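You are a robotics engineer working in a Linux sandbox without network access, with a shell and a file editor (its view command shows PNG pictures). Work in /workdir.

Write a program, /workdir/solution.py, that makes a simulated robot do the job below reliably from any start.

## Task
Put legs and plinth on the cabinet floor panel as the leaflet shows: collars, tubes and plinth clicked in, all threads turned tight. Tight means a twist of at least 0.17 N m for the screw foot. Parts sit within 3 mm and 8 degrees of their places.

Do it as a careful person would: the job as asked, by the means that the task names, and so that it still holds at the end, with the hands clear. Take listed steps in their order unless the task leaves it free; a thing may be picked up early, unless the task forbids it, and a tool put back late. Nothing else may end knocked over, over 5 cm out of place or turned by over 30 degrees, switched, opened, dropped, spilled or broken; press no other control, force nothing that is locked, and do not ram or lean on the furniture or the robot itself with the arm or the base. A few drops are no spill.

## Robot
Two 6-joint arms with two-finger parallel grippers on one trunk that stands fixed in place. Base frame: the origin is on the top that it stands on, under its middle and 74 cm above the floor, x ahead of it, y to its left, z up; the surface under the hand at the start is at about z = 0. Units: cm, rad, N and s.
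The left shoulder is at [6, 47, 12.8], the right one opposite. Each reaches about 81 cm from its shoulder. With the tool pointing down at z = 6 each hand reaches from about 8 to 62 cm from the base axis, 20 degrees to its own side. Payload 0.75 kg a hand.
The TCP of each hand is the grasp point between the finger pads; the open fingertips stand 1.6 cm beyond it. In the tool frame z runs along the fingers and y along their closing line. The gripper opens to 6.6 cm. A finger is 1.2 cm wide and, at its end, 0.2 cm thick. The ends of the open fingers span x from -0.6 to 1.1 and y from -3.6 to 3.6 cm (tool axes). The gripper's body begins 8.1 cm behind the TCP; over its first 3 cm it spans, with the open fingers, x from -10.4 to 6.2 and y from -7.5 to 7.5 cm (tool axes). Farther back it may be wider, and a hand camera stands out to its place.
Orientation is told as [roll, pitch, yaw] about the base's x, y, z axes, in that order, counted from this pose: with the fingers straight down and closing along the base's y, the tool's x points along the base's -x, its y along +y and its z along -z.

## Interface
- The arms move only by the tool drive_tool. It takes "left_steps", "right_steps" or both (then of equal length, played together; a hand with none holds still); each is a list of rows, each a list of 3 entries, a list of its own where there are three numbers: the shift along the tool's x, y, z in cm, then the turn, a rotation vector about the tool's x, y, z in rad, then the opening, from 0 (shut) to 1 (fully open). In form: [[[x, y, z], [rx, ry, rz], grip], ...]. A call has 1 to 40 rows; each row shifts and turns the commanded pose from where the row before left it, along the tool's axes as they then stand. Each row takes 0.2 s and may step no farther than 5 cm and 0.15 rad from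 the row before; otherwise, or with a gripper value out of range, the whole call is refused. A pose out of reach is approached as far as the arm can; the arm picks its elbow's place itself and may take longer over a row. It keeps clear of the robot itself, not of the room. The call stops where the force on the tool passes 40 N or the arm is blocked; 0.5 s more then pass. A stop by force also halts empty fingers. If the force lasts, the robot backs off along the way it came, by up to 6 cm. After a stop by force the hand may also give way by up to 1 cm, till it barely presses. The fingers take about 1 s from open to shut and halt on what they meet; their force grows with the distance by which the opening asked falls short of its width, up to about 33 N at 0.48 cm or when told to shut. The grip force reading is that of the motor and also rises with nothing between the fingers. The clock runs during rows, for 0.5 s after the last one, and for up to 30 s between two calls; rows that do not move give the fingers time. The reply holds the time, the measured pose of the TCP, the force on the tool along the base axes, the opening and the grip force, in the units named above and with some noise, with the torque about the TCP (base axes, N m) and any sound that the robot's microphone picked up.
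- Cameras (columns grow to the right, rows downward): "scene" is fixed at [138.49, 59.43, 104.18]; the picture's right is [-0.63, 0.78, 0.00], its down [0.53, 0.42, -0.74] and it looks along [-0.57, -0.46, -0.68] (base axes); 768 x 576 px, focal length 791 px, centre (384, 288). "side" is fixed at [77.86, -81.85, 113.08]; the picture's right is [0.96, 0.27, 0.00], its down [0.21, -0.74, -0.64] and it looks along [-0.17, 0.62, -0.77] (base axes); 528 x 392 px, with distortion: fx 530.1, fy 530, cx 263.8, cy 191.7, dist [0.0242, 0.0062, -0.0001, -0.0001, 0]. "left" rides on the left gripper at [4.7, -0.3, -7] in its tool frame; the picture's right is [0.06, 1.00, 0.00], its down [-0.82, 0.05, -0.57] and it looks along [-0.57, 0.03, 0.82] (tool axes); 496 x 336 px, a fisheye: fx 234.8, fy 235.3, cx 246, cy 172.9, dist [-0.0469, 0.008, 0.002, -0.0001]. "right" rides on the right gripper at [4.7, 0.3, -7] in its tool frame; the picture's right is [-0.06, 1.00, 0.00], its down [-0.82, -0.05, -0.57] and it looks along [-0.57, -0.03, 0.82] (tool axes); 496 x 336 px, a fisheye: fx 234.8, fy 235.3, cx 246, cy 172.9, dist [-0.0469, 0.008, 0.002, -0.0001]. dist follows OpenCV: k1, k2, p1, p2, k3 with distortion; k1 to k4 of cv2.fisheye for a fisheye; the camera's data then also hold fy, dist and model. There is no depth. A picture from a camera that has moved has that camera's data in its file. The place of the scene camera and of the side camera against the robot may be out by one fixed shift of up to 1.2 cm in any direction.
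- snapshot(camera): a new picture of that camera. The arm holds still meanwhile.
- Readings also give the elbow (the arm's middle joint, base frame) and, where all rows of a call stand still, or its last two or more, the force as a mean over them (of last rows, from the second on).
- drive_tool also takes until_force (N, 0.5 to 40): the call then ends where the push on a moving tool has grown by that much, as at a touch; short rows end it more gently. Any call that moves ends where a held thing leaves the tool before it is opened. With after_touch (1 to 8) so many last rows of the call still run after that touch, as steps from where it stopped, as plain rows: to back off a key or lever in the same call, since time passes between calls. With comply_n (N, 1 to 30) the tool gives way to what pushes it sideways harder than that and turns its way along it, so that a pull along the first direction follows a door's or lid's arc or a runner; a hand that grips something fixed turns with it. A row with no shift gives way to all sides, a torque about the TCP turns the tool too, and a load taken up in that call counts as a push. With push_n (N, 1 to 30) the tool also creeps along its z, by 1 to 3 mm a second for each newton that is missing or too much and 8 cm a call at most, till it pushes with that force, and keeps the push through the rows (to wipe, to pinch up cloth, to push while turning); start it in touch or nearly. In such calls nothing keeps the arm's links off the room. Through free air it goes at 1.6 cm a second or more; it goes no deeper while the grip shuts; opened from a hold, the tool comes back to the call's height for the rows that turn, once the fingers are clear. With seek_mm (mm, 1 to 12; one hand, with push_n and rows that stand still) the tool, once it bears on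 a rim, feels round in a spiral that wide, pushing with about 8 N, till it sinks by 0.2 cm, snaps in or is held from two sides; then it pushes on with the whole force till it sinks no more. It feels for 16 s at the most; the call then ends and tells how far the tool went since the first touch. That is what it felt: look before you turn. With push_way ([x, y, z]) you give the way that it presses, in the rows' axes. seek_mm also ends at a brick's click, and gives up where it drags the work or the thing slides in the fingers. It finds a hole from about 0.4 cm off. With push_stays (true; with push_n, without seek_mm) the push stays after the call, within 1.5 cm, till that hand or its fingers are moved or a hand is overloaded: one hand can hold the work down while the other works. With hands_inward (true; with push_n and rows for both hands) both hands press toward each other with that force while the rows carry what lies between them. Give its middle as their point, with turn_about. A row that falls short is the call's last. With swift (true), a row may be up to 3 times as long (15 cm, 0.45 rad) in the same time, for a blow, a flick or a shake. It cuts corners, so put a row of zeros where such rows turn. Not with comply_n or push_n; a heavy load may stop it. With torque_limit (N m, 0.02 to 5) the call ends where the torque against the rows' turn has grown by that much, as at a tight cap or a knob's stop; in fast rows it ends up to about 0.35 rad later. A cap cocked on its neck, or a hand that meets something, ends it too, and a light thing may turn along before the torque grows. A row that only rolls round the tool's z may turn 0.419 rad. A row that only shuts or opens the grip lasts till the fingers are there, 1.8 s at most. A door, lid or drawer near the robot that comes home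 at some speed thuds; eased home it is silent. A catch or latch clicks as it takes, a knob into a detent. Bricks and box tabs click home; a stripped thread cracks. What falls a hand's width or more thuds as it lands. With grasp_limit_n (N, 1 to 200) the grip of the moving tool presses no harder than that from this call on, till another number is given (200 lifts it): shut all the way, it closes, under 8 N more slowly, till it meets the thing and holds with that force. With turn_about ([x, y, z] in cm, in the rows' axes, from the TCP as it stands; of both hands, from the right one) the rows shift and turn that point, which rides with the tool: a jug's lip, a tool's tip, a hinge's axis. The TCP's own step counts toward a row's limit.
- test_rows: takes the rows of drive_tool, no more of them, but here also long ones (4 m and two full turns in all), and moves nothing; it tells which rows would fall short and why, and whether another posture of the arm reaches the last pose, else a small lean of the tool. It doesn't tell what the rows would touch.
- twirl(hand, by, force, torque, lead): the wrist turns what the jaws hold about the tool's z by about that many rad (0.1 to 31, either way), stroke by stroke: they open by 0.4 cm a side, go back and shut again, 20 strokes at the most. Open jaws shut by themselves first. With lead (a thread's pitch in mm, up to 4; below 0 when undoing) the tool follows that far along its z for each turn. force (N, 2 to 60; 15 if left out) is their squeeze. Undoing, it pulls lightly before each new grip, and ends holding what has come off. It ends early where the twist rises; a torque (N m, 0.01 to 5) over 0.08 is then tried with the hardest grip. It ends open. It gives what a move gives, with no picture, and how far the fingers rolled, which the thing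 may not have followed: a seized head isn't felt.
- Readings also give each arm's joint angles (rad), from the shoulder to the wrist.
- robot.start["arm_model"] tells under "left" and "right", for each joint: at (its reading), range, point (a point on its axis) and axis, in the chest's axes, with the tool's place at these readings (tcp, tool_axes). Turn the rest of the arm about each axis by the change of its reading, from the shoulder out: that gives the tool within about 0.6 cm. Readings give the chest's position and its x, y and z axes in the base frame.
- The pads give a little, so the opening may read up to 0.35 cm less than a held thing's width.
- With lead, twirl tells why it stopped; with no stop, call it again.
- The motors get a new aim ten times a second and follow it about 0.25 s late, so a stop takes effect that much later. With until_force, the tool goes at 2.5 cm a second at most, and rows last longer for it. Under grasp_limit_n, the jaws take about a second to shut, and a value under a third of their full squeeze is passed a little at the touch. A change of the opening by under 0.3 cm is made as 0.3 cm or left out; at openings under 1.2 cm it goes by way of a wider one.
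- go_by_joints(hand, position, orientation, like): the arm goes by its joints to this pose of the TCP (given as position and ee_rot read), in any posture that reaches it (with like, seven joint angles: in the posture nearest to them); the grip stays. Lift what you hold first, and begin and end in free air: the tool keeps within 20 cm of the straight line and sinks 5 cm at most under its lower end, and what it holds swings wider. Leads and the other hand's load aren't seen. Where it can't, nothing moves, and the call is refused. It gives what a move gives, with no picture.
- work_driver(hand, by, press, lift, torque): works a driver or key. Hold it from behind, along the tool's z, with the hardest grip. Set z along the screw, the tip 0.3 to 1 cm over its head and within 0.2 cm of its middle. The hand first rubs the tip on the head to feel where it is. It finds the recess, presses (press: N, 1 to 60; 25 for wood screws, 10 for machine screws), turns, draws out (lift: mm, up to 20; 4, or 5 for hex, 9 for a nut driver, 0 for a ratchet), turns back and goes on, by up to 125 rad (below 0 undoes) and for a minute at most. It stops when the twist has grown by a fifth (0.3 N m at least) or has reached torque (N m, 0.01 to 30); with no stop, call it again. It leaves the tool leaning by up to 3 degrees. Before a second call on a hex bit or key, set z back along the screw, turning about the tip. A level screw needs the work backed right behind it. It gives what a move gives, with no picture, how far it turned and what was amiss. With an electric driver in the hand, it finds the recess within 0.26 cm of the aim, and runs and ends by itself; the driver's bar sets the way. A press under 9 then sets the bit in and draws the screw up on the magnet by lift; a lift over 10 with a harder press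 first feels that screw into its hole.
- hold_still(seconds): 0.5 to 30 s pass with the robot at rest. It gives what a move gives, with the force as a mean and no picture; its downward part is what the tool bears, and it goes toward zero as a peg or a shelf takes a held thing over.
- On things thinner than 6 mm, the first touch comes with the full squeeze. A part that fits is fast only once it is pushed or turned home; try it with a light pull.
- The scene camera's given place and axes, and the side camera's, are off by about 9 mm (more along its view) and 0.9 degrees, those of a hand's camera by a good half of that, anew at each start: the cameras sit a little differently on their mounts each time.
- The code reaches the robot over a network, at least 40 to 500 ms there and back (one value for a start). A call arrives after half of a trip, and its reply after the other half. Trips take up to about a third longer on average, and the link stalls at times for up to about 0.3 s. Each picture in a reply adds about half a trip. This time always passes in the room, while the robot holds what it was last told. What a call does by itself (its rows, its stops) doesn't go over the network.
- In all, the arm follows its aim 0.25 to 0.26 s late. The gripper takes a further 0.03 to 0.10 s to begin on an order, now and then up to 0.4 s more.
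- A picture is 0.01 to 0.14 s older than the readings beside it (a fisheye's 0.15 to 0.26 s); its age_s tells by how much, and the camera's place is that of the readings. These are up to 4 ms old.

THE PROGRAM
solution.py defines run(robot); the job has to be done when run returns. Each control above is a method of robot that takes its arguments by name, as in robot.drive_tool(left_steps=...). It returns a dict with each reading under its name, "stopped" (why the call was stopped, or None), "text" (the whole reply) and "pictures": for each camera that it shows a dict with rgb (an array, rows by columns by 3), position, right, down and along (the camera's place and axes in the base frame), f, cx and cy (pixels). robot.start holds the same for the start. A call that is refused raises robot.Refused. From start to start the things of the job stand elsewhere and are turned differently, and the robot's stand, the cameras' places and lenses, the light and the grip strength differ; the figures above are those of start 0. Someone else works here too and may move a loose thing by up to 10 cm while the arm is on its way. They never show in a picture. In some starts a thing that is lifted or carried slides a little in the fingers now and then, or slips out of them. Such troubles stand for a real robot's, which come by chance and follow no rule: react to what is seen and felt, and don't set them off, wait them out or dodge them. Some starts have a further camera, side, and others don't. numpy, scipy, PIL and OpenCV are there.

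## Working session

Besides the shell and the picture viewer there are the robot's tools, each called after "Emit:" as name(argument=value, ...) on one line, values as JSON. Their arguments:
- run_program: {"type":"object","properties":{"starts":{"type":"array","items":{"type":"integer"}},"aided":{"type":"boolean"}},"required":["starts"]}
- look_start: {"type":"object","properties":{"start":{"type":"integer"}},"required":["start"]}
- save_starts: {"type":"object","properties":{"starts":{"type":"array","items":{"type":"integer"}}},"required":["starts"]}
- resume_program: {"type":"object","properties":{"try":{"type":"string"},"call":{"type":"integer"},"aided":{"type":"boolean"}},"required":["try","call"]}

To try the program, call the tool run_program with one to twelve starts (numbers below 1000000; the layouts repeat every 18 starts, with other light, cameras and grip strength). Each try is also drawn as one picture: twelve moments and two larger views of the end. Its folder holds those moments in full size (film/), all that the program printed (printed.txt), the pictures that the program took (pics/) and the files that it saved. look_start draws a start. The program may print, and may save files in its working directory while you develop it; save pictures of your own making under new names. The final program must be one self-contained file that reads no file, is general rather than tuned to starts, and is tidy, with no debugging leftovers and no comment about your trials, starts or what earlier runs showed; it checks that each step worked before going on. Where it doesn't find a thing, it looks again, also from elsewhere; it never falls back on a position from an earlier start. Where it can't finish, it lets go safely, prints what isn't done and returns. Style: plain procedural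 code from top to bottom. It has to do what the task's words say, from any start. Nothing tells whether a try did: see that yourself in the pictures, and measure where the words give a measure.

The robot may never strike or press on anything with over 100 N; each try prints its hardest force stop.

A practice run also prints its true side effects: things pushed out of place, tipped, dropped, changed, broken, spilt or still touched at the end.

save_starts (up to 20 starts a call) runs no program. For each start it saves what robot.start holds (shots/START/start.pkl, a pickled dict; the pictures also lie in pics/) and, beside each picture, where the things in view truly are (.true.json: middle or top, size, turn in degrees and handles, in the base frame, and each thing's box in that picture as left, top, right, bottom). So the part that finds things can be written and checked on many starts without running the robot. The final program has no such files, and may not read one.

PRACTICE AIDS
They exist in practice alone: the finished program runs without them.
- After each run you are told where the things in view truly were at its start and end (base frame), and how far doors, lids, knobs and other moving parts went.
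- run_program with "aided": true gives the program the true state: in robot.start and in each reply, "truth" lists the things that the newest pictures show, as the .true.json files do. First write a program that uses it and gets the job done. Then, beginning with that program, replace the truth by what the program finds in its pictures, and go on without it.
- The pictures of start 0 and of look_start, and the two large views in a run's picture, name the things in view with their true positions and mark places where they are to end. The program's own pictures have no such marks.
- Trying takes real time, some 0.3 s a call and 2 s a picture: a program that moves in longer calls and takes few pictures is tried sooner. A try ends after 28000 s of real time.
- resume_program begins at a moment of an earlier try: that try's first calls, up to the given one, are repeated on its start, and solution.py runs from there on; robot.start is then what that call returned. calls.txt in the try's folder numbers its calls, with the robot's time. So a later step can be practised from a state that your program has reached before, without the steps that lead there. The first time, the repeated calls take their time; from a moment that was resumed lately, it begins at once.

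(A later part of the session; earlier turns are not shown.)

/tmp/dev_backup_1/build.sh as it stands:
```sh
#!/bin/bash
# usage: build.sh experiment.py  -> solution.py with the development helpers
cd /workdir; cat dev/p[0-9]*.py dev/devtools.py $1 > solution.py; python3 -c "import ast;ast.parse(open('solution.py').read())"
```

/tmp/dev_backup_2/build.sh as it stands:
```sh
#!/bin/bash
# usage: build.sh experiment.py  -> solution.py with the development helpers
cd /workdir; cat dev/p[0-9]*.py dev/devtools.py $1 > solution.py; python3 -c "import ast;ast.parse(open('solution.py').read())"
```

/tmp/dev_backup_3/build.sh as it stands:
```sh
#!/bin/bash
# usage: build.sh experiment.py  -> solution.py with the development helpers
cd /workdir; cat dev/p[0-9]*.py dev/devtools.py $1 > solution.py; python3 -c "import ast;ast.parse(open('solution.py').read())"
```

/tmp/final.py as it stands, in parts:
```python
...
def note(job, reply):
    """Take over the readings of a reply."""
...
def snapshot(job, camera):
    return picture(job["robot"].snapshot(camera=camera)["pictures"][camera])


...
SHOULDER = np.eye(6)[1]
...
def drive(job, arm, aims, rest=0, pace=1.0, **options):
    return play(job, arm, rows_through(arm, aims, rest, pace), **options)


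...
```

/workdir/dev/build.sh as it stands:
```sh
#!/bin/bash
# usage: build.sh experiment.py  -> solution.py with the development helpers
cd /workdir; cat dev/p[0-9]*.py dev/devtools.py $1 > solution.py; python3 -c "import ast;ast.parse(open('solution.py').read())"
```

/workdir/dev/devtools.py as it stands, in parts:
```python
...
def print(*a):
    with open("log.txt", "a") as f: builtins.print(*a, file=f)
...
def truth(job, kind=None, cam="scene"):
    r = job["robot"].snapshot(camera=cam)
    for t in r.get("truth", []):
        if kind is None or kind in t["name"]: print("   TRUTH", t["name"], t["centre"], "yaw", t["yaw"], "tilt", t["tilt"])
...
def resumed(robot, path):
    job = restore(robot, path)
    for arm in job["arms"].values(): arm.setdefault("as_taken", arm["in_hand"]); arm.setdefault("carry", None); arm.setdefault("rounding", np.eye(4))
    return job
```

View /workdir/runs/035_start3606/film.png

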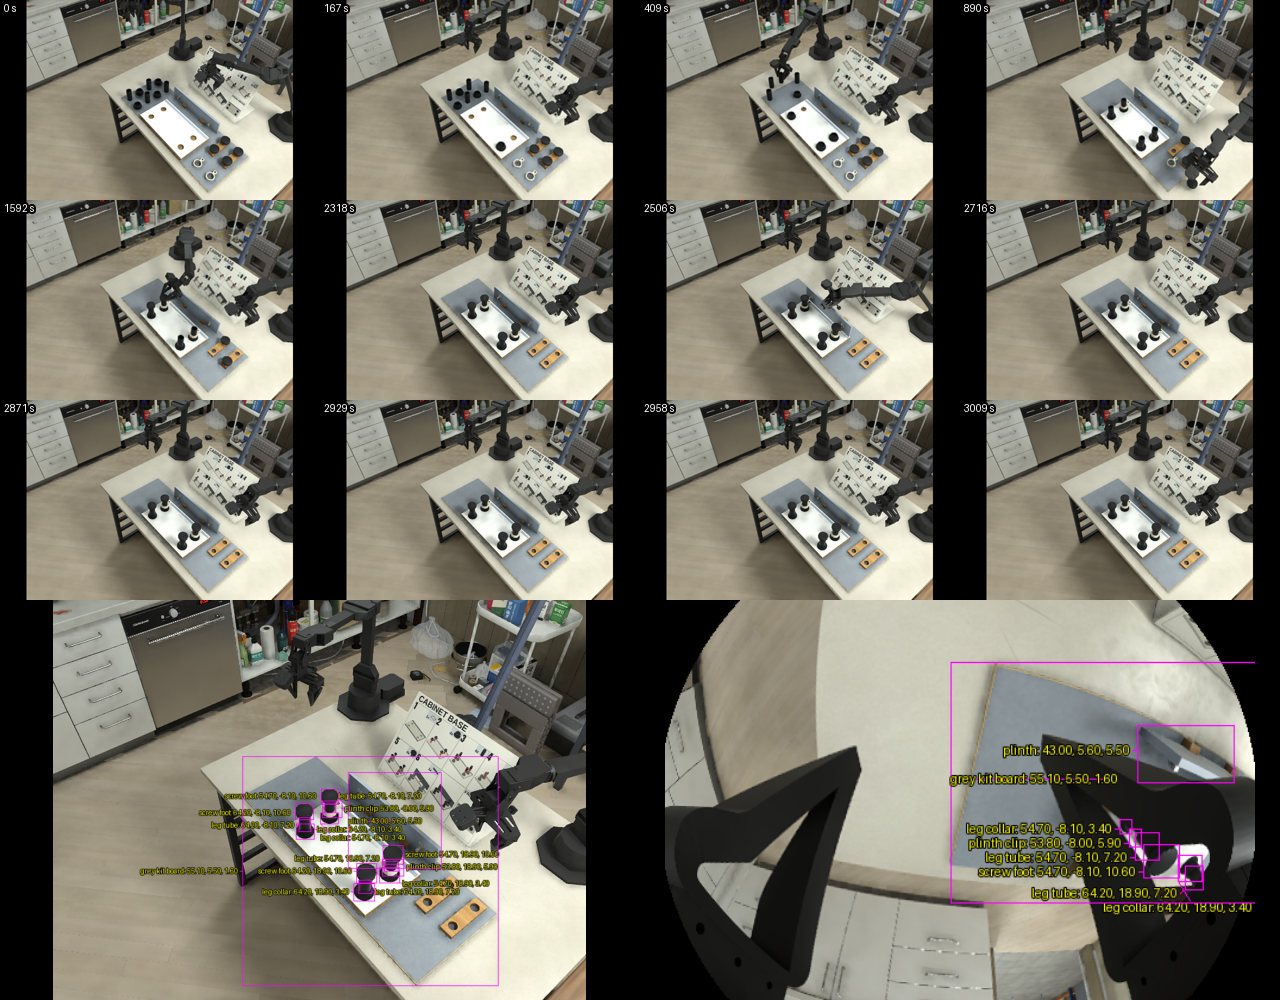

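```bash
cd /workdir; cat dev/e16.py; cat dev/summ.py; cat dev/mont.py; awk '$2>2330 && $2<2700' runs/035_start3606/calls.txt | awk '{printf "%s:%s:%s ", $1,$2,substr($4,1,2)}'; ls runs/035_start3606/pics | grep png | sort -n | tail -70 | tr '\n' ' '
```

```text
_clear = get_clear
def get_clear(job):
    truth_moved(job); _clear(job)
def truth_moved(job):
    r = job["robot"].snapshot(camera="scene")
    LOG["n"] += 1; cv2.imwrite(f"ov/{LOG['n']:03d}_setback.jpg", r["pictures"]["scene"]["rgb"][..., ::-1])
    print("   TRUTH", "; ".join(f"{t['name'].split()[-1]} {t['centre']} y{t['yaw']:.0f}" + (f" TILT {t['tilt']}" if t["tilt"] else "") for t in r.get("truth", [])))
import sys,re,os
for d in sys.argv[1:]:
    f=d+'/log.txt' if os.path.exists(d+'/log.txt') else d+'/printed.txt'
    print('==',d); line=''
    for l in open(f):
        l=l.rstrip()
        if l.startswith('CARRY'):
            if line: print(line)
            m=re.match(r'CARRY t=(\S+) (\w+) (\w+) \[(.*?)\] -> \[(.*?)\].*tilt\': ([\d.]+)',l)
            line=f"{float(m[1]):5.0f} {m[2][0]} {m[3]:6s} ->({','.join(f'{float(x):.0f}' for x in m[5].split()[:2])}) t{m[6]}"
        elif l.startswith('  took'): line+=' w'+l.split()[2]
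        elif l.startswith('  landed'):
            v=[float(x) for x in l.split('[')[1].strip(']').split()]; line+=f' L({v[0]*10:.1f},{v[1]*10:.1f},{v[2]*10:.0f})'
        elif l.startswith('  pressed'):
            m=re.findall(r'\[(.*?)\]',l); line+=' P'+l.split()[1]+':'+(m[-1].split(',')[-1].strip()[:4] if len(m)>1 else '?')
        elif l.startswith('  refit'):
            v=[float(x) for x in re.findall(r'\[(.*?)\]',l)[1].split()]; w=[float(x) for x in re.findall(r'\[(.*?)\]',l)[2].split()]
            if max(map(abs,v))>.25 or max(map(abs,w))>2: line+=f' SLID{v}{w}'
        elif l.startswith(('Setback','Stopping','Not done','Legs and','Letting','Looking')) or 'MOVED' in l: line+=' !!'+l.strip()
        elif 'stopped in' in l: line+=' STOP'
        elif 'heard' in l and 'snap' not in l: line+=' '+l[l.index('heard'):]
    print(line)
import sys, cv2, numpy as np
def mont(ims,cols,out='/tmp/a.png',scale=1.0,labels=None):
    ims=[cv2.imread(i) if isinstance(i,str) else i for i in ims]
    ims=[cv2.resize(i,None,fx=scale,fy=scale,interpolation=cv2.INTER_CUBIC if scale>1 else cv2.INTER_AREA) for i in ims]
    h=max(i.shape[0] for i in ims); w=max(i.shape[1] for i in ims)
    rows=-(-len(ims)//cols); M=np.zeros((rows*h,cols*w,3),'u1')
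    for k,i in enumerate(ims):
        M[k//cols*h:k//cols*h+i.shape[0],k%cols*w:k%cols*w+i.shape[1]]=i
        if labels: cv2.putText(M,str(labels[k]),(k%cols*w+3,k//cols*h+14),0,.5,(0,255,255),1)
    cv2.imwrite(out,M)
if __name__=='__main__':
    f=sys.argv[3:]
    mont(f,int(sys.argv[1]),scale=float(sys.argv[2]),labels=[x.split('/')[-1][:-4] for x in f])
931:2330.6:dr 932:2331.6:go 933:2335.9:dr 934:2336.1:sn 935:2343.3:dr 936:2344.3:go 937:2348.3:dr 938:2348.6:sn 939:2350.8:dr 940:2351.0:sn 941:2353.2:dr 942:2353.5:sn 943:2355.2:dr 944:2356.3:dr 945:2357.7:dr 946:2359.9:dr 947:2361.9:dr 948:2362.2:sn 949:2362.9:sn 950:2365.2:dr 951:2366.4:dr 952:2367.6:dr 953:2368.7:dr 954:2369.9:dr 955:2371.8:dr 956:2373.0:dr 957:2374.8:dr 958:2376.3:dr 959:2378.1:dr 960:2379.7:dr 961:2381.2:dr 962:2382.8:dr 963:2384.4:dr 964:2385.9:dr 965:2387.5:dr 966:2389.1:dr 967:2390.5:dr 968:2391.8:dr 969:2392.8:dr 970:2394.2:dr 971:2395.2:go 972:2396.8:dr 973:2397.0:sn 974:2398.6:dr 975:2399.8:dr 976:2401.7:dr 977:2403.1:dr 978:2404.9:dr 979:2406.4:dr 980:2408.0:dr 981:2409.6:dr 982:2411.1:dr 983:2412.7:dr 984:2414.2:dr 985:2415.8:dr 986:2417.3:dr 987:2418.7:dr 988:2420.1:dr 989:2421.0:dr 990:2422.4:dr 991:2423.4:go 992:2425.2:dr 993:2425.4:sn 994:2427.2:dr 995:2428.3:dr 996:2429.5:dr 997:2430.7:dr 998:2432.6:dr 999:2433.8:dr 1000:2435.6:dr 1001:2437.1:dr 1002:2438.7:dr 1003:2440.2:dr 1004:2441.8:dr 1005:2443.2:dr 1006:2444.6:dr 1007:2445.5:dr 1008:2446.9:dr 1009:2447.9:go 1010:2449.7:dr 1011:2449.9:sn 1012:2451.7:dr 1013:2452.9:dr 1014:2454.8:dr 1015:2456.0:dr 1016:2457.8:dr 1017:2459.3:dr 1018:2460.9:dr 1019:2462.4:dr 1020:2464.0:dr 1021:2465.6:dr 1022:2467.1:dr 1023:2468.7:dr 1024:2470.1:dr 1025:2471.5:dr 1026:2472.5:dr 1027:2473.8:dr 1028:2474.8:go 1029:2476.4:dr 1030:2476.7:sn 1031:2478.2:dr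 1032:2479.4:dr 1033:2480.6:dr 1034:2481.7:dr 1035:2482.9:dr 1036:2484.9:dr 1037:2486.0:dr 1038:2487.8:dr 1039:2489.4:dr 1040:2490.9:dr 1041:2492.5:dr 1042:2494.1:dr 1043:2495.6:dr 1044:2497.2:dr 1045:2498.4:dr 1046:2499.7:dr 1047:2500.7:dr 1048:2502.1:dr 1049:2503.1:go 1050:2504.8:dr 1051:2505.2:sn 1052:2505.9:sn 1053:2508.3:dr 1054:2509.4:dr 1055:2510.6:dr 1056:2511.8:dr 1057:2513.7:dr 1058:2514.9:dr 1059:2516.7:dr 1060:2518.2:dr 1061:2519.8:dr 1062:2521.3:dr 1063:2522.9:dr 1064:2524.5:dr 1065:2526.1:dr 1066:2527.5:dr 1067:2528.4:dr 1068:2529.8:dr 1069:2530.8:go 1070:2532.6:dr 1071:2532.8:sn 1072:2534.6:dr 1073:2535.8:dr 1074:2537.7:dr 1075:2539.1:dr 1076:2540.5:dr 1077:2542.0:dr 1078:2543.6:dr 1079:2545.2:dr 1080:2546.7:dr 1081:2548.3:dr 1082:2549.8:dr 1083:2551.4:dr 1084:2553.0:dr 1085:2554.3:dr 1086:2555.6:dr 1087:2556.6:dr 1088:2558.0:dr 1089:2559.0:go 1090:2560.8:dr 1091:2561.0:sn 1092:2562.8:dr 1093:2564.0:dr 1094:2565.1:dr 1095:2566.3:dr 1096:2568.3:dr 1097:2569.6:dr 1098:2571.4:dr 1099:2573.0:dr 1100:2574.5:dr 1101:2576.1:dr 1102:2577.6:dr 1103:2579.2:dr 1104:2580.4:dr 1105:2581.8:dr 1106:2582.8:dr 1107:2584.1:dr 1108:2585.1:go 1109:2586.9:dr 1110:2587.2:sn 1111:2588.9:dr 1112:2590.1:dr 1113:2592.3:dr 1114:2593.6:dr 1115:2595.4:dr 1116:2597.0:dr 1117:2598.5:dr 1118:2600.1:dr 1119:2601.7:dr 1120:2603.2:dr 1121:2604.8:dr 1122:2606.3:dr 1123:2607.5:dr 1124:2609.0:dr 1125:2609.9:dr 1126:2611.3:dr 1127:2612.3:go 1128:2614.1:dr 1129:2614.3:sn 1130:2616.1:dr 1131:2617.3:dr 1132:2619.4:dr 1133:2620.6:dr 1134:2622.3:dr 1135:2623.9:dr 1136:2625.5:dr 1137:2627.0:dr 1138:2628.6:dr 1139:2630.2:dr 1140:2631.5:dr 1141:2632.9:dr 1142:2633.8:dr 1143:2635.2:dr 1144:2636.2:go 1145:2637.8:dr 1146:2638.0:sn 1147:2639.6:dr 1148:2640.8:dr 1149:2642.8:dr 1150:2643.9:dr 1151:2645.7:dr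 1152:2647.2:dr 1153:2648.8:dr 1154:2650.4:dr 1155:2651.9:dr 1156:2653.5:dr 1157:2654.8:dr 1158:2656.1:dr 1159:2657.1:dr 1160:2658.4:dr 1161:2661.3:dr 1162:2661.5:sn 1163:2667.2:go 1164:2670.1:dr 1165:2670.3:sn 1166:2671.1:sn 1167:2673.7:dr 1168:2675.2:dr 1169:2676.6:dr 1170:2678.0:dr 1171:2679.1:dr 1172:2682.1:dr 1173:2685.9:dr 1174:2686.2:sn 1175:2691.1:sn 1176:2693.1:go 1177:2696.1:dr 1178:2696.3:sn 1058_left.png 1076_left.png 1095_left.png 1117_left.png 1118_scene.png 1137_left.png 1157_left.png 1176_left.png 1195_left.png 1212_left.png 1229_scene.png 1232_left.png 1233_scene.png 1241_scene.png 1242_scene.png 1245_left.png 1247_left.png 1251_right.png 1253_right.png 1255_scene.png 1256_scene.png 1259_left.png 1263_right.png 1266_right.png 1268_right.png 1270_right.png 1274_right.png 1277_right.png 1279_scene.png 1283_left.png 1287_right.png 1291_left.png 1293_left.png 1295_left.png 1298_left.png 1301_left.png 1304_left.png 1306_scene.png 1309_left.png 1313_right.png 1316_scene.png 1317_scene.png 1320_left.png 1322_left.png 1326_right.png 1328_right.png 1330_scene.png 1331_scene.png 1334_left.png 1338_right.png 1341_scene.png 1342_scene.png 1345_left.png 1347_left.png 1351_right.png 1353_right.png 1355_scene.png 1356_scene.png 1359_left.png 1363_right.png 1366_scene.png 1367_scene.png 1370_left.png 1372_left.png 1376_right.png 1378_right.png 1380_scene.png 1381_scene.png 1384_left.png 1388_right.png 
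```

```bash
cd /workdir; dev/build.sh dev/e16.py; python3 dev/mont.py 3 1.0 runs/035_start3606/pics/{1058,1076,1095,1117}_left.png runs/035_start3606/pics/1118_scene.png runs/035_start3606/film/06_2506s.png
```

```text
(no output)
```

View /tmp/a.png

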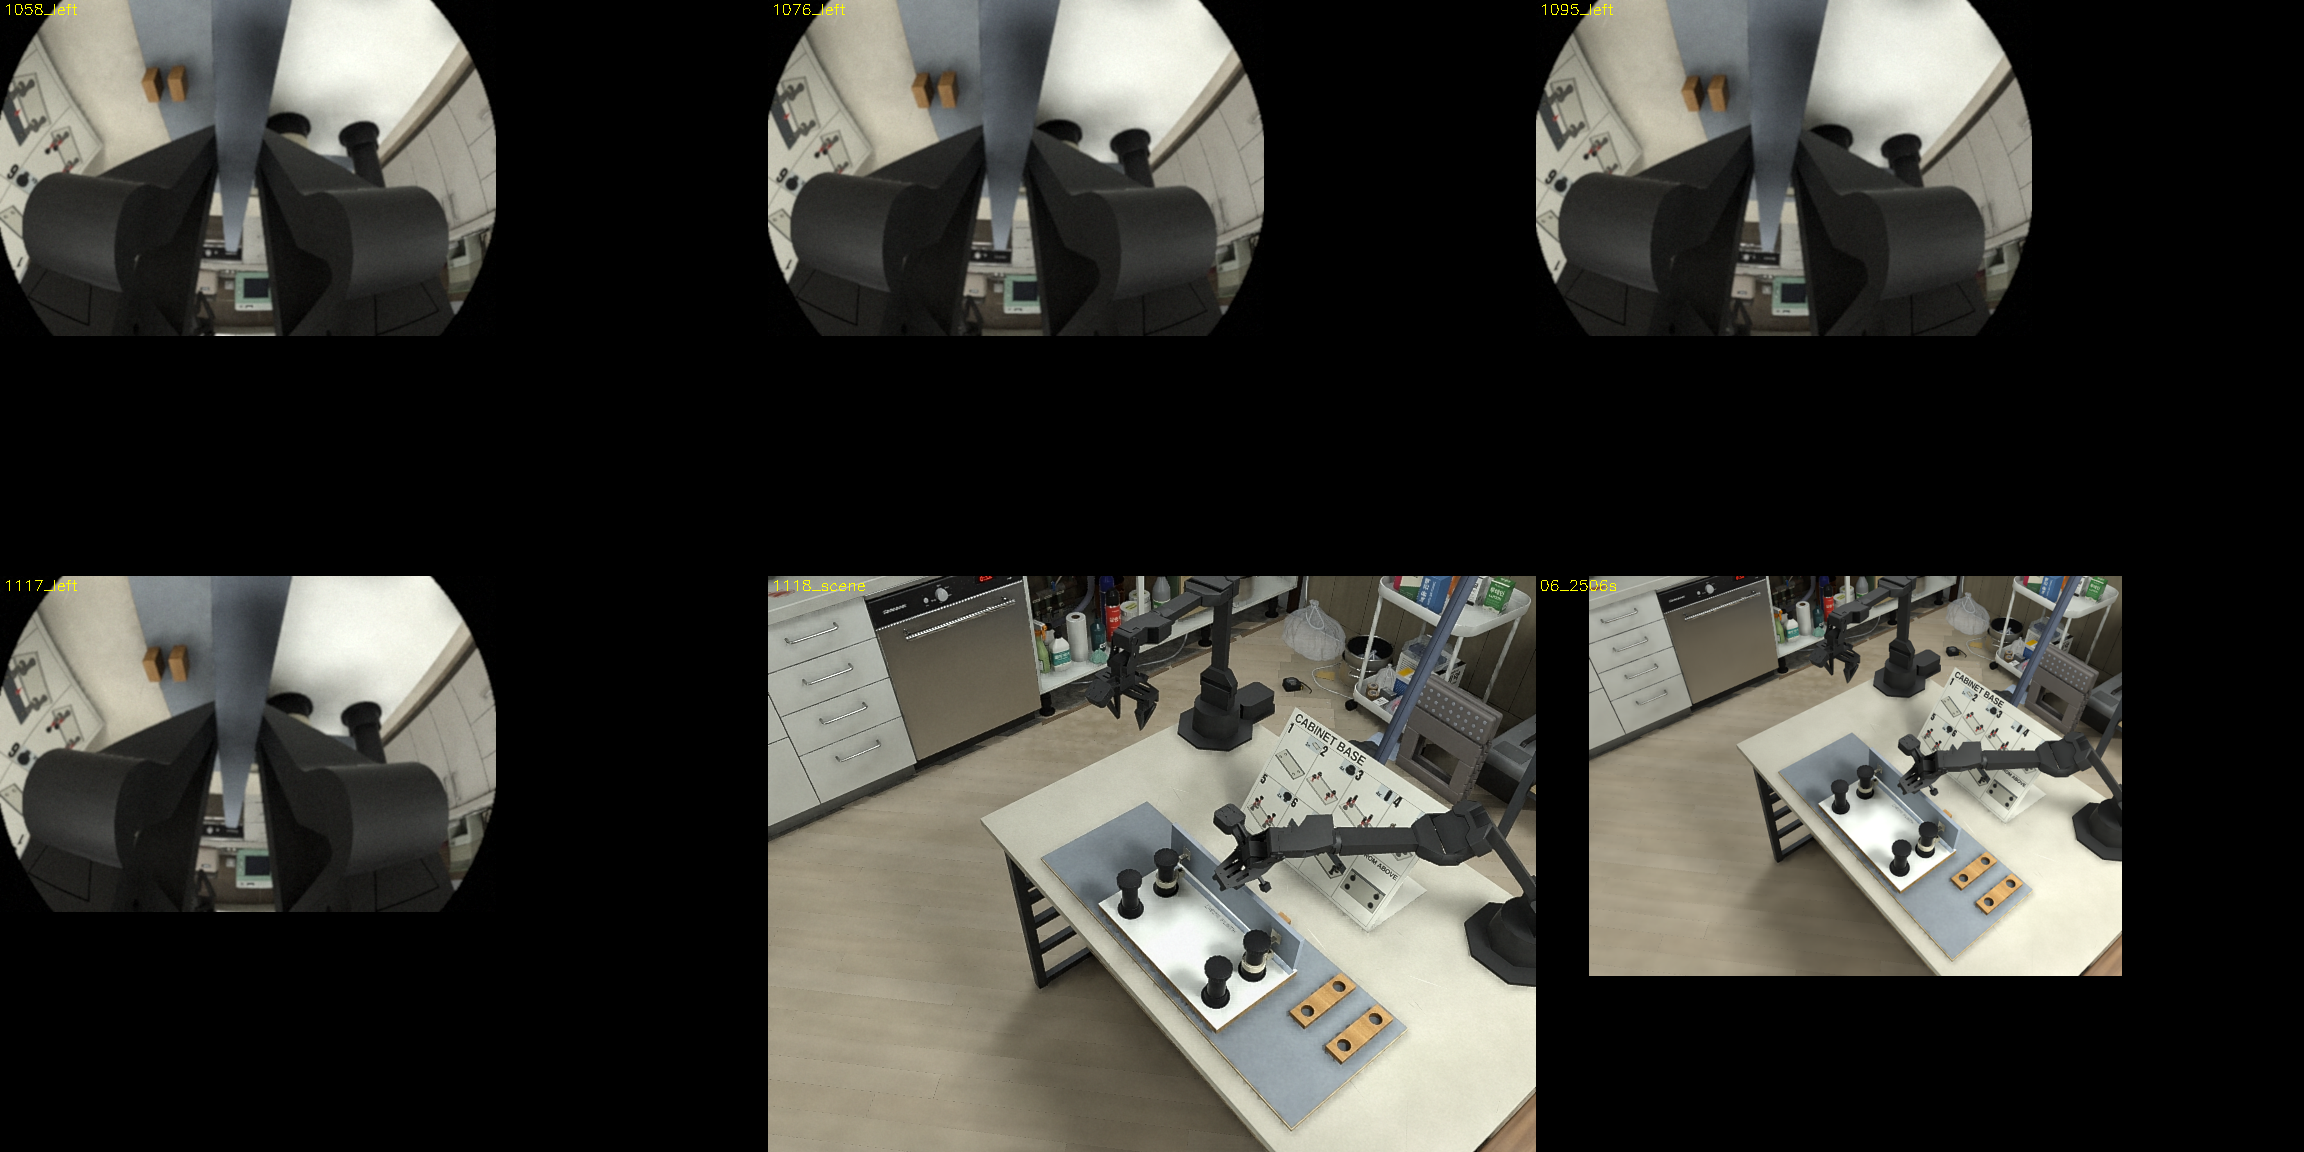

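Emit:
run_program(starts=[3606,3615,3605,3600], aided=true)

```text
start 3606: the program ran to its end; ended at 2341 s after 946 calls; force stops 0; side effects: none; picture: runs/036_start3606/film.png
truly, at the start (base frame, cm): plinth clip middle [63.5, 31.7, 1.7], turned 90.0 degrees; plinth clip middle [63.5, 40.7, 1.7], turned 90.0 degrees; leg collar middle [66.7, -20.5, 2.6], turned 90.0 degrees; leg tube middle [66.7, -29.5, 5.0], turned 90.0 degrees; screw foot middle [52.5, 31.7, 3.0], turned 90.0 degrees; leg collar middle [58.9, -29.5, 2.6], turned 90.0 degrees; leg tube middle [58.9, -20.5, 5.0], turned 90.0 degrees; screw foot middle [43.8, 31.7, 3.0], turned 90.0 degrees; leg collar middle [51.1, -20.5, 2.6], turned 90.0 degrees; leg tube middle [51.1, -29.5, 5.0], turned 90.0 degrees; screw foot middle [52.5, 40.7, 3.0], turned 90.0 degrees; leg collar middle [43.3, -29.5, 2.6], turned 90.0 degrees; leg tube middle [43.3, -20.5, 5.0], turned 90.0 degrees; screw foot middle [43.8, 40.7, 3.0], turned 90.0 degrees; plinth middle [42.9, 5.5, 5.5], turned 90.0 degrees; leg leaflet middle [17.9, 5.1, 13.3], turned 88.0 degrees
truly, at the end (base frame, cm): plinth clip middle [54.2, -8.0, 5.9], turned 88.0 degrees; plinth clip middle [53.8, 19.1, 5.9], turned 89.0 degrees; leg collar middle [54.9, 19.0, 3.4], turned 134.0 degrees; leg tube middle [64.4, 19.1, 7.2], turned 169.0 degrees; screw foot middle [54.9, 19.0, 10.6], turned 15.0 degrees; leg collar middle [64.6, -7.9, 3.4], turned 127.0 degrees; leg tube middle [64.6, -7.9, 7.2], turned 75.0 degrees; screw foot middle [64.4, 19.1, 10.6], turned 120.0 degrees; leg collar middle [55.1, -8.0, 3.4], turned 97.0 degrees; leg tube middle [55.1, -8.0, 7.2], turned 105.0 degrees; screw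 foot middle [55.1, -8.0, 10.6], turned 17.0 degrees; leg collar middle [64.4, 19.1, 3.4], turned 123.0 degrees; leg tube middle [54.9, 19.0, 7.2], turned 150.0 degrees; screw foot middle [64.6, -7.9, 10.6], turned 113.0 degrees; plinth middle [50.4, 5.5, 7.3], turned 91.0 degrees; grey kit board middle [55.1, 5.5, 1.6], turned 90.0 degrees

start 3615: the program ran to its end; ended at 2257 s after 947 calls; force stops 0; side effects: none; picture: runs/036_start3615/film.png
truly, at the start (base frame, cm): plinth clip middle [63.5, 31.7, 1.7], turned 90.0 degrees; plinth clip middle [63.5, 40.7, 1.7], turned 90.0 degrees; leg collar middle [66.7, -20.5, 2.6], turned 90.0 degrees; leg tube middle [66.7, -29.5, 5.0], turned 90.0 degrees; screw foot middle [52.5, 31.7, 3.0], turned 90.0 degrees; leg collar middle [58.9, -29.5, 2.6], turned 90.0 degrees; leg tube middle [58.9, -20.5, 5.0], turned 90.0 degrees; screw foot middle [43.8, 31.7, 3.0], turned 90.0 degrees; leg collar middle [51.1, -20.5, 2.6], turned 90.0 degrees; leg tube middle [51.1, -29.5, 5.0], turned 90.0 degrees; screw foot middle [52.5, 40.7, 3.0], turned 90.0 degrees; leg collar middle [43.3, -29.5, 2.6], turned 90.0 degrees; leg tube middle [43.3, -20.5, 5.0], turned 90.0 degrees; screw foot middle [43.8, 40.7, 3.0], turned 90.0 degrees; plinth middle [42.9, 5.5, 5.5], turned 90.0 degrees; leg leaflet middle [20.5, 8.5, 13.3], turned 82.0 degrees
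truly, at the end (base frame, cm): plinth clip middle [53.5, -8.6, 5.9], turned 89.0 degrees; plinth clip middle [54.7, 18.4, 5.9], turned 89.0 degrees; leg collar middle [55.7, 18.3, 3.4], turned 161.0 degrees; leg tube middle [65.2, 17.8, 7.2], turned 164.0 degrees; screw foot middle [55.7, 18.3, 10.6], turned 13.0 degrees; leg collar middle [63.9, -9.1, 3.4], turned 124.0 degrees; leg tube middle [63.9, -9.1, 7.2], turned 87.0 degrees; screw foot middle [65.2, 17.8, 10.6], turned 77.0 degrees; leg collar middle [54.4, -8.7, 3.4], turned 91.0 degrees; leg tube middle [54.4, -8.7, 7.2], turned 97.0 degrees; screw foot middle [54.4, -8.7, 10.6], turned 42.0 degrees; leg collar middle [65.2, 17.8, 3.4], turned 115.0 degrees; leg tube middle [55.7, 18.3, 7.2], turned 155.0 degrees; screw foot middle [63.9, -9.1, 10.6], turned 46.0 degrees; plinth middle [50.4, 5.1, 7.3], turned 87.0 degrees; leg leaflet middle [20.5, 8.5, 13.3], turned 82.0 degrees

start 3605: the program ran to its end; ended at 2290 s after 992 calls; force stops 0; side effects: none; picture: runs/036_start3605/film.png
truly, at the start (base frame, cm): plinth clip middle [63.5, 31.7, 1.7], turned 90.0 degrees; plinth clip middle [63.5, 40.7, 1.7], turned 90.0 degrees; leg collar middle [66.7, -20.5, 2.6], turned 90.0 degrees; leg tube middle [66.7, -29.5, 5.0], turned 90.0 degrees; screw foot middle [52.5, 31.7, 3.0], turned 90.0 degrees; leg collar middle [58.9, -29.5, 2.6], turned 90.0 degrees; leg tube middle [58.9, -20.5, 5.0], turned 90.0 degrees; screw foot middle [43.8, 31.7, 3.0], turned 90.0 degrees; leg collar middle [51.1, -20.5, 2.6], turned 90.0 degrees; leg tube middle [51.1, -29.5, 5.0], turned 90.0 degrees; screw foot middle [52.5, 40.7, 3.0], turned 90.0 degrees; leg collar middle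 [43.3, -29.5, 2.6], turned 90.0 degrees; leg tube middle [43.3, -20.5, 5.0], turned 90.0 degrees; screw foot middle [43.8, 40.7, 3.0], turned 90.0 degrees; plinth middle [42.9, 5.5, 5.5], turned 90.0 degrees; leg leaflet middle [17.6, 2.4, 13.3], turned 88.0 degrees
truly, at the end (base frame, cm): plinth clip middle [54.3, -7.7, 5.9], turned 91.0 degrees; plinth clip middle [53.3, 19.3, 5.9], turned 90.0 degrees; leg collar middle [54.4, 19.3, 3.4], turned 176.0 degrees; leg tube middle [63.9, 19.6, 7.2], turned 168.0 degrees; screw foot middle [54.4, 19.3, 10.6], turned -8.0 degrees; leg collar middle [64.7, -7.4, 3.4], turned 131.0 degrees; leg tube middle [64.7, -7.4, 7.2], turned 114.0 degrees; screw foot middle [63.9, 19.6, 10.6], turned 122.0 degrees; leg collar middle [55.2, -7.7, 3.4], turned 100.0 degrees; leg tube middle [55.2, -7.7, 7.2], turned 108.0 degrees; screw foot middle [55.2, -7.7, 10.6], turned -7.0 degrees; leg collar middle [63.9, 19.6, 3.4], turned 131.0 degrees; leg tube middle [54.4, 19.3, 7.2], turned 115.0 degrees; screw foot middle [64.7, -7.4, 10.6], turned 64.0 degrees; plinth middle [50.2, 5.7, 7.3], turned 92.0 degrees; grey kit board middle [55.1, 5.5, 1.6], turned 90.0 degrees

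start 3600: the program ran to its end; ended at 2272 s after 1002 calls; force stops 1, the hardest at 40 N; side effects: none; picture: runs/036_start3600/film.png
truly, at the start (base frame, cm): plinth clip middle [63.5, 31.7, 1.7], turned 90.0 degrees; plinth clip middle [63.5, 40.7, 1.7], turned 90.0 degrees; leg collar middle [66.7, -20.5, 2.6], turned 90.0 degrees; leg tube middle [66.7, -29.5, 5.0], turned 90.0 degrees; screw foot middle [52.5, 31.7, 3.0], turned 90.0 degrees; leg collar middle [58.9, -29.5, 2.6], turned 90.0 degrees; leg tube middle [58.9, -20.5, 5.0], turned 90.0 degrees; screw foot middle [43.8, 31.7, 3.0], turned 90.0 degrees; leg collar middle [51.1, -20.5, 2.6], turned 90.0 degrees; leg tube middle [51.1, -29.5, 5.0], turned 90.0 degrees; screw foot middle [52.5, 40.7, 3.0], turned 90.0 degrees; leg collar middle [43.3, -29.5, 2.6], turned 90.0 degrees; leg tube middle [43.3, -20.5, 5.0], turned 90.0 degrees; screw foot middle [43.8, 40.7, 3.0], turned 90.0 degrees; plinth middle [42.9, 5.5, 5.5], turned 90.0 degrees; leg leaflet middle [20.3, 3.0, 13.3], turned 78.0 degrees
truly, at the end (base frame, cm): plinth clip middle [54.6, 18.5, 5.9], turned 89.0 degrees; plinth clip middle [53.8, -8.5, 5.9], turned 89.0 degrees; leg collar middle [55.6, 18.5, 3.4], turned 131.0 degrees; leg tube middle [65.1, 18.2, 7.2], turned 163.0 degrees; screw foot middle [55.6, 18.5, 10.6], turned 78.0 degrees; leg collar middle [64.3, -8.8, 3.4], turned 125.0 degrees; leg tube middle [64.3, -8.8, 7.2], turned 133.0 degrees; screw foot middle [65.1, 18.2, 10.6], turned 125.0 degrees; leg collar middle [54.8, -8.5, 3.4], turned 95.0 degrees; leg tube middle [54.8, -8.5, 7.2], turned 103.0 degrees; screw foot middle [54.8, -8.5, 10.6], turned 112.0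 degrees; leg collar middle [65.1, 18.2, 3.4], turned 111.0 degrees; leg tube middle [55.6, 18.5, 7.2], turned 155.0 degrees; screw foot middle [64.3, -8.8, 10.6], turned 80.0 degrees; plinth middle [50.6, 5.1, 7.3], turned 89.0 degrees; grey kit board middle [55.1, 5.5, 1.6], turned 90.0 degrees
```

```bash
cd /workdir; python3 dev/summ.py runs/036_start* | cut -c1-250; sed -n '/CARRY.*plinth/,$p' runs/036_start3606/log.txt | cut -c1-200 | head -60
```

```text
== runs/036_start3600
   29 r collar ->(57,5) t0.8 w4.17 L(-2.7,2.1,0)
   75 l collar ->(67,20) t0.7 w4.06 L(0.7,-0.7,-2) P1:22.7
  119 r tube   ->(44,-29) t0.3 w3.25 L(-0.5,-0.7,1)
  164 r collar ->(57,5) t0.8 w4.13 L(-1.6,0.3,0)
  192 l collar ->(57,20) t0.7 w4.17 L(-1.0,0.7,-8) P1:18.3
  233 r tube   ->(60,-38) t0.1 w3.25 L(0.2,-1.0,1)
  272 r collar ->(67,-7) t0.8 w4.17 L(0.2,0.3,-8) P1:14.4
  309 r tube   ->(52,-38) t0.3 w3.22 L(-1.3,-1.9,1)
  345 r collar ->(57,-7) t0.4 w4.17 L(0.1,0.3,-5) P1:11.9
  379 r tube   ->(53,5) t0.7 w3.25 L(1.0,1.9,2)
  410 l tube   ->(67,20) t0.6 w3.22 L(-0.4,-0.3,-2) P1:25.4
  456 r tube   ->(66,-7) t0.9 w3.25 L(-0.0,-0.5,-1) L(1.0,0.6,-0) L(-0.1,0.8,-1) P1:18.7
  529 r tube   ->(53,5) t0.7 w3.25 L(0.9,1.2,2)
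  563 l tube   ->(57,20) t0.6 w3.25 L(1.7,0.9,0) P1:26.2
  611 r tube   ->(57,-7) t0.5 w3.25 L(0.1,0.4,-4) P1:24.3
  650 l clip   ->(57,4) t0.7 w4.38 L(0.4,0.7,-1)
  689 r clip   ->(57,-7) t0.8 w4.34 L(-0.1,0.6,-0)
  737 l clip   ->(57,20) t0.3 !!Setback: a clip is not where it was seen.
  782 l clip   ->(57,20) t0.4 w4.27 SLID[-0.05, 0.02, -0.02][-0.1, -0.6, 2.5] L(-0.6,-0.2,-10) SLID[-0.05, 0.02, -0.01][-0.0, -0.6, 2.5]
  820 l foot   ->(57,6) t0.6 w5.0 L(1.6,-0.4,-0)
  857 r foot   ->(66,-7) t0.9 w5.04 L(0.3,0.3,-2)
 1293 l foot   ->(59,7) t0.6 w5.04 L(-0.1,-0.1,-1)
 1331 r foot   ->(57,-7) t1.0 w5.04 SLID[0.27, 0.44, 0.03][2.6, -1.7, 0.0] L(-0.2,0.8,-0) L(1.2,1.6,0) L(-1.0,1.0,-9)
 1639 l foot   ->(67,19) t0.7 w5.0 L(-0.8,0.2,-6)
 1912 l foot   ->(57,20) t0.3 w5.04 L(-0.4,0.3,-3)
 2180 l plinth ->(53,7) t0.5 w1.15 L(-0.3,-0.8,-11) STOP P0:27.9 L(-0.5,1.4,-8) P1:28.7 !!Legs and plinth are fitted.
== runs/036_start3605
   29 r collar ->(56,3) t0.8 w4.14 L(-0.6,2.8,1)
   75 l collar ->(65,19) t0.6 w4.18 L(0.5,0.1,-5) P1:18.1
  116 r tube   ->(44,-32) t0.3 w3.3 L(-0.9,-1.8,1)
  164 r collar ->(56,3) t0.8 w4.18 SLID[0.08, 0.1, 0.22][2.4, -1.8, 0.0] L(0.3,-0.5,3)
  197 l collar ->(56,19) t0.6 w4.16 L(0.6,-0.0,-7) P1:13.8
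  245 r tube   ->(60,-39) t0.1 w3.25 L(-0.7,-0.2,0)
  283 r collar ->(65,-8) t0.8 w4.14 L(1.3,0.2,-1) P1:14.7
  321 r tube   ->(52,-39) t0.3 w3.21 SLID[0.23, 0.02, 0.09][0.2, -3.0, -0.0] L(0.2,0.1,2)
  358 r collar ->(56,-8) t0.4 w4.18 L(0.2,0.6,-6) P1:24.6
  395 r tube   ->(52,3) t0.7 w3.23 SLID[0.18, 0.4, 0.14][4.0, -2.0, 0.0] L(0.1,-0.9,2)
  430 l tube   ->(65,19) t0.6 w3.21 L(0.2,-0.1,-9) P1:27.6
  472 r tube   ->(65,-8) t0.8 w3.25 SLID[0.31, 0.13, 0.14][1.0, -2.1, 0.0] L(2.0,1.0,-3) P1:23.0
  520 r tube   ->(52,1) t0.6 w3.23 L(0.4,-0.2,4)
  557 l tube   ->(56,19) t0.6 w3.21 L(0.5,0.3,-9) P1:18.3
  598 r tube   ->(55,-8) t0.5 w3.25 L(-0.5,0.3,-2) L(-1.4,-0.6,1) L(-1.2,0.2,-8) P1:19.2
  666 l clip   ->(55,4) t0.6 w4.39 L(-1.6,0.0,-1)
  705 r clip   ->(55,-9) t0.7 w4.39 L(-0.2,0.3,1)
  760 l clip   ->(55,18) t0.3 w4.24 L(-1.2,0.4,-10)
  798 l foot   ->(57,5) t0.6 w5.0 L(-0.5,-0.2,-1)
  835 r foot   ->(65,-9) t1.0 w5.04 SLID[0.08, 0.18, 0.14][2.1, -1.1, 0.0] L(1.6,1.1,-1)
 1360 l foot   ->(52,1) t0.6 w5.0 SLID[0.15, -0.39, -0.11][-2.3, -0.8, -0.0] L(0.5,1.2,-1)
 1398 r foot   ->(56,-9) t0.6 w5.04 L(0.1,0.2,-8)
 1693 l foot   ->(65,18) t0.7 w5.0 L(0.3,0.3,-10)
 1971 l foot   ->(54,19) t0.3 w5.02 L(-0.2,0.9,-13)
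 2219 l plinth ->(52,5) t0.5 w1.15 L(-0.5,0.6,-10) P1:27.5 !!Legs and plinth are fitted.
== runs/036_start3606
   34 r collar ->(56,5) t0.8 w4.12 L(-1.2,-0.7,0)
   82 l collar ->(65,20) t0.7 w4.16 L(-0.6,0.8,-9) P1:17.4
  125 r tube   ->(43,-29) t0.3 w3.26 L(-2.0,0.2,2)
  170 r collar ->(56,5) t0.8 w4.18 L(-0.6,-0.4,0)
  201 l collar ->(56,21) t0.7 w4.16 L(-0.8,0.5,-1) L(0.3,0.8,-1) L(-0.5,0.0,-6) P1:17.4
  270 r tube   ->(59,-37) t0.1 w3.26 L(-0.7,-0.1,0)
  310 r collar ->(65,-7) t0.8 w4.16 L(0.0,0.1,-8) P1:19.2
  352 r tube   ->(51,-37) t0.4 w3.24 L(-1.7,-2.0,1)
  391 r collar ->(55,-6) t0.4 w4.18 L(0.4,-0.2,-5) P1:27.9
  430 r tube   ->(52,3) t0.6 w3.22 SLID[0.25, 0.35, -0.06][2.3, -1.8, -0.0] L(-1.9,-0.8,1)
  464 l tube   ->(65,20) t0.6 w3.22 L(0.1,0.1,-7) P1:16.9
  513 r tube   ->(65,-7) t0.8 w3.24 L(0.9,0.4,-3) P1:14.7
  563 r tube   ->(51,5) t0.7 w3.24 L(1.0,2.0,1)
  599 l tube   ->(56,21) t0.6 w3.24 L(-1.3,1.1,-9) P1:12.9
  642 r tube   ->(55,-6) t0.5 w3.24 L(-0.3,-0.6,-8) P1:22.7
  686 l clip   ->(55,6) t0.6 w4.38 L(-3.3,-0.8,-1)
  726 r clip   ->(55,-6) t0.7 w4.38 L(-1.1,1.2,1)
  776 l clip   ->(56,21) t0.3 w4.26 SLID[0.07, -0.03, 0.07][-0.7, -2.2, -0.1] L(-0.5,1.0,-10)
  818 l foot   ->(57,7) t0.6 w5.0 L(0.3,0.9,-1)
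  859 r foot   ->(65,-7) t1.0 w5.0 L(0.8,1.2,-6)
 1309 l foot   ->(55,6) t0.6 w5.0 SLID[0.2, -0.3, -0.13][-2.0, -1.4, -0.0] L(-0.4,0.2,-1)
 1353 r foot   ->(55,-7) t0.8 w5.02 SLID[0.45, 0.33, 0.12][1.6, -2.2, -0.0] L(0.3,-0.3,-0) L(0.6,-1.3,0) L(-0.2,0.8,-3)
 1689 l foot   ->(65,20) t0.7 w5.02 L(0.2,0.3,-10)
 1975 l foot   ->(55,21) t0.3 w5.04 L(-0.7,1.7,-11)
 2260 l plinth ->(52,7) t0.5 w1.16 L(-0.2,1.5,-12) P1:28.5 SLID[0.02, -0.0, 0.02][0.0, 0.0, -2.4] !!Legs and plinth are fitted.
== runs/036_start3615
   31 r collar ->(55,3) t0.8 w4.16 L(-0.9,0.0,0)
   78 l collar ->(65,19) t0.7 w4.12 L(-1.1,0.6,-8) P1:19.3
  120 r tube   ->(42,-31) t0.3 w3.24 L(-1.2,0.2,1)
  164 r collar ->(55,2) t0.8 w4.16 L(-0.4,2.0,0)
  195 l collar ->(55,19) t0.7 w4.16 L(-0.8,0.5,-8) P1:26.0
  245 r tube   ->(58,-39) t0.1 w3.24 L(-0.5,-2.0,0)
  286 r collar ->(65,-8) t0.8 w4.16 L(-0.2,-0.2,-8) P1:26.7
  330 r tube   ->(50,-39) t0.3 w3.24 L(-2.8,-1.6,1)
  367 r collar ->(55,-8) t0.5 w4.16 L(-0.4,-0.3,-9) P1:21.3
  404 r tube   ->(51,3) t0.7 w3.24 L(-0.8,-2.1,2)
  438 l tube   ->(65,19) t0.6 w3.24 L(1.3,0.9,-0) P1:18.3
  485 r tube   ->(64,-8) t0.9 w3.28 SLID[0.15, 0.03, 0.16][-2.2, 1.4, 0.0] L(-0.7,-0.2,-11) P1:23.8
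  534 r tube   ->(51,3) t0.7 w3.24 L(0.0,-1.7,2)
  570 l tube   ->(55,19) t0.6 w3.24 L(1.0,-0.2,-1) P1:18.4
  615 r tube   ->(55,-8) t0.5 w3.24 L(-0.4,-0.1,-6) P1:17.3
  663 l clip   ->(55,5) t0.6 w4.36 L(-1.7,-1.3,-0)
  702 r clip   ->(55,-8) t0.8 w4.36 SLID[0.13, 0.03, 0.01][-0.2, 0.1, 2.2] L(0.4,-0.1,-6)
  753 l clip   ->(55,19) t0.3 w4.24 SLID[0.04, -0.01, -0.04][-1.3, -4.8, 0.2] L(1.3,-0.3,0) L(0.7,-0.5,-8) SLID[0.02, -0.01, -0.2][-1.8, -6.5, 0.2]
  805 l foot   ->(55,5) t0.6 w5.0 L(-0.9,0.6,0)
  844 r foot   ->(64,-8) t0.9 w5.04 L(-0.1,0.1,-8)
 1268 l foot   ->(57,6) t0.6 w5.04 L(-2.2,-2.2,0)
 1308 r foot   ->(54,-8) t1.0 w5.04 SLID[0.27, 0.43, 0.01][3.1, -1.8, 0.0] L(0.3,1.3,-2) L(1.3,1.3,-0) L(-1.0,0.9,-10)
 1628 l foot   ->(65,18) t0.7 w5.0 SLID[0.05, -0.05, -0.35][-1.0, -1.6, -0.0] L(0.5,-0.6,-2)
 1914 l foot   ->(55,18) t0.3 w5.0 L(-0.7,-0.2,-3)
 2181 l plinth ->(51,5) t0.5 w1.16 L(0.6,-1.9,-9) P1:23.8 !!Legs and plinth are fitted.
CARRY t=2260.5 left plinth [44.14  7.18  3.6 ] -> [51.58  7.12  5.42] {'cost': 0.92, 'tilt': 0.5, 'from': 4.71, 'to': 4.71}
  look #246 t=2269.0 seen [313. 249.] change [ 0.01 -0.01  0.02] [-0.   0.1 -0. ] gain 0.78
  shows plinth [95.63 71.44]
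  look #247 t=2271.4 seen [270. 186.] change [ 0.02  0.03 -0.01] [ 0.   0.1 -0. ] gain 0.78
  shows plinth [87.58 52.26]
    trim [-0.01 -0.11 -0.12] [-0.  -0.1  0.2]
  look #248 t=2274.1 seen [203. 123.] change [-0.    0.01 -0.  ] [0.  0.1 0. ] gain 0.87
  shows plinth [61.67 16.  ]
    trim [ 0.16  0.04 -0.22] [ 0.4  0.2 -0. ]
    trim [-0.09  0.08  0.09] [-0.2  0.7 -0.4]
  took plinth 1.16 [61.67 16.  ] [2.83 2.2  5.34]
  look #249 t=2281.9 seen [135.  86.] change [-0.    0.02  0.  ] [ 0. -0. -0.] gain 1.11
  refit #250 t=2281.9 seen [40. 13.] change [-0.01  0.13 -0.07] [ 1.5 -0.  -0.1] gain 1.11
  look #251 t=2281.9 seen [476. 403.] change [-0.14 -0.53 -1.54] [-0.  -0.4 -0.4] gain 1.34
  refit #252 t=2281.9 seen [58. 42.] change [ 0.   -0.12  0.04] [-1.4 -0.  -0.1] gain 1.32
CHECKPOINT plinth0_0 t 2285.8
    trim [ 0.03 -0.05  0.  ] [-0.8 -0.5  0. ]
    trim [ 0.05 -0.01  0.  ] [-0.5 -0.3  0.2]
  landed plinth [-0.02  0.15 -1.2   0.01  0.02 -0.  ]
  lowered [0.13 0.09 0.07 0.   0.   0.01]
  press [0.16 0.08 0.05] [-1.88  1.6   6.39]
  press [0.14 0.09 0.04] [-5.46  3.38  7.58]
  press [0.08 0.12 0.01] [-3.67  2.77 14.44]
  press [ 0.08  0.14 -0.01] [12.87 -8.47 25.71]
  press [0.03 0.15 0.01] [-10.76   7.22  12.21]
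  press [ 0.03  0.16 -0.01] [ 9.   -7.23 26.97]
  press [ 0.03  0.17 -0.02] [ 7.61 -5.95 26.82]
  drive t 2304.2 [49.49  7.19 11.43] F [5.3, -4.8, 29.4] w 1.16  ['heard: snap']
  pressed 1 [ 0.07  0.15 -0.08] [5.8, -5.56, 28.52]
  look #253 t=2310.9 seen [610. 525.] change [-0.22 -0.54 -1.63] [-0.1 -0.5 -0.4] gain 1.35
  look #254 t=2321.5 seen [636. 419.] change [-0.02 -0.    0.03] [0. 0. 0.] gain 1.28
  look #255 t=2331.6 seen [677. 452.] change [ 0.01 -0.01  0.05] [0.1 0.  0. ] gain 1.52
  lug 0 355 0.25 0.14
  refit #256 t=2331.6 seen [102.  42.] change [ 0.02 -0.    0.02] [ 0.   0.  -2.4] gain 1.28
  lug 2 355 0.28 0.18
  refit #257 t=2331.6 seen [115.  57.] change [-0.04 -0.   -0.05] [ 0. -0. -1.] gain 1.52
  askew [(0, np.float64(3.1)), (2, np.float64(0.4))]
The plinth has clicked in.
   TRUTH clip [54.2, -8.0, 5.9] y88; clip [53.8, 19.1, 5.9] y89; collar [54.9, 19.0, 3.4] y134; tube [64.4, 19.1, 7.2] y169; foot [54.9, 19.0, 10.6] y15; collar [64.6, -7.9, 3.4] y127; tube [64.6, -7.
Legs and plinth are fitted.
```

```bash
cd /workdir; cat > dev/e19.py <<'E'
def show(job, r, what=""):
    print(what, "t", r["t"], "F", r["left_ft_force"], "mean", r.get("left_mean force"), "M", r["left_moment"], "w", r["left_width"], "q", np.round(job["arms"]["left"]["q"] * 1000, 1), "stop", r["stopped"], [l for l in r["text"].split("\n") if "heard" in l])
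def run(robot):
    job = resumed(robot, "/workdir/runs/036_start3606/cp_plinth0_0.pkl")
    arm = job["arms"]["left"]; arm["aim"] = arm["q"]
    show(job, robot.start, "start")
    truth(job, "plinth")
    for cam in ("scene", "left", "right"): robot.snapshot(camera=cam)
    show(job, note(job, robot.hold_still(seconds=1)), "still")
    for k in range(12):
        r = drive(job, arm, [arm["aim"] + 0.002 * SHOULDER], 3); show(job, r, "shoulder")
        if r["stopped"] or "heard" in r["text"]: break
    truth(job, "plinth")
E
dev/build.sh dev/e19.py; grep -h -E "pressed" runs/03[1-6]_start*/log.txt | wc -l; for f in runs/0{2[6-9],3[0-2],36}_start*/log.txt; do sed -n '/CARRY.*plinth/,$p' $f | grep -E "pressed" | head -4 | awk -v f=$f '{printf "%s %s | ", substr(f,6,14), $0} END {if (NR) print ""}' | cut -c1-200; done
```

```text
347
031_start2016/   pressed 1 [-0.24 -0.03  0.03] [4.08, -3.1, 16.05] | 
031_start2018/   pressed 1 [-0.12 -0.09  0.08] [13.76, -10.48, 21.95] | 
031_start2021/   pressed 1 [0.05 0.11 0.  ] [14.39, -11.18, 21.82] | 
031_start2022/   pressed 1 [-0.21  0.19 -0.04] [16.01, -11.1, 33.8] | 
031_start2025/   pressed 1 [-0.08  0.17 -0.05] [4.77, -4.53, 27.14] | 
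031_start2026/   pressed 1 [ 0.05 -0.05  0.04] [0.57, -0.26, 16.3] | 
031_start2027/   pressed 1 [-0.05 -0.06 -0.01] [2.15, -3.49, 20.57] | 
031_start2028/   pressed 1 [0.24 0.05 0.1 ] [12.45, -9.63, 28.78] | 
031_start2029/   pressed 1 [-0.15  0.06  0.02] [14.49, -10.94, 30.96] | 
031_start2032/   pressed 1 [ 0.15  0.22 -0.22] [1.31, -2.56, 27.93] | 
031_start2033/   pressed 1 [-0.    0.1  -0.14] [15.53, -11.32, 21.99] | 
032_start1/log   pressed 1 [ 0.06  0.05 -0.13] [10.09, -8.33, 24.88] | 
032_start14/lo   pressed 0 [-0.05  0.13 -0.18] [5.55, -5.49, 37.52] | 032_start14/lo   pressed 0 [ 0.06  0.19 -0.21] [6.4, -5.54, 34.09] | 032_start14/lo   pressed 0 [-0.03  0.27 -0.21] [7.77, -4.63, 
032_start2023/   pressed 0 [ 0.02  0.14 -0.01] [15.46, -10.37, 29.71] | 032_start2023/   pressed 0 [ 0.04  0.26 -0.  ] [14.0, -9.01, 35.77] | 032_start2023/   pressed 0 [-0.14  0.04 -0.04] [6.55, -9.1
036_start3600/   pressed 0 [0.06 0.01 0.07] [13.8, -9.87, 27.96] | 036_start3600/   pressed 1 [-0.03  0.27  0.08] [14.51, -8.94, 28.72] | 
036_start3605/   pressed 1 [0.13 0.02 0.01] [16.04, -11.92, 27.51] | 
036_start3606/   pressed 1 [ 0.07  0.15 -0.08] [5.8, -5.56, 28.52] | 
036_start3615/   pressed 1 [-0.15  0.04  0.31] [-2.13, 1.04, 23.87] | 
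```

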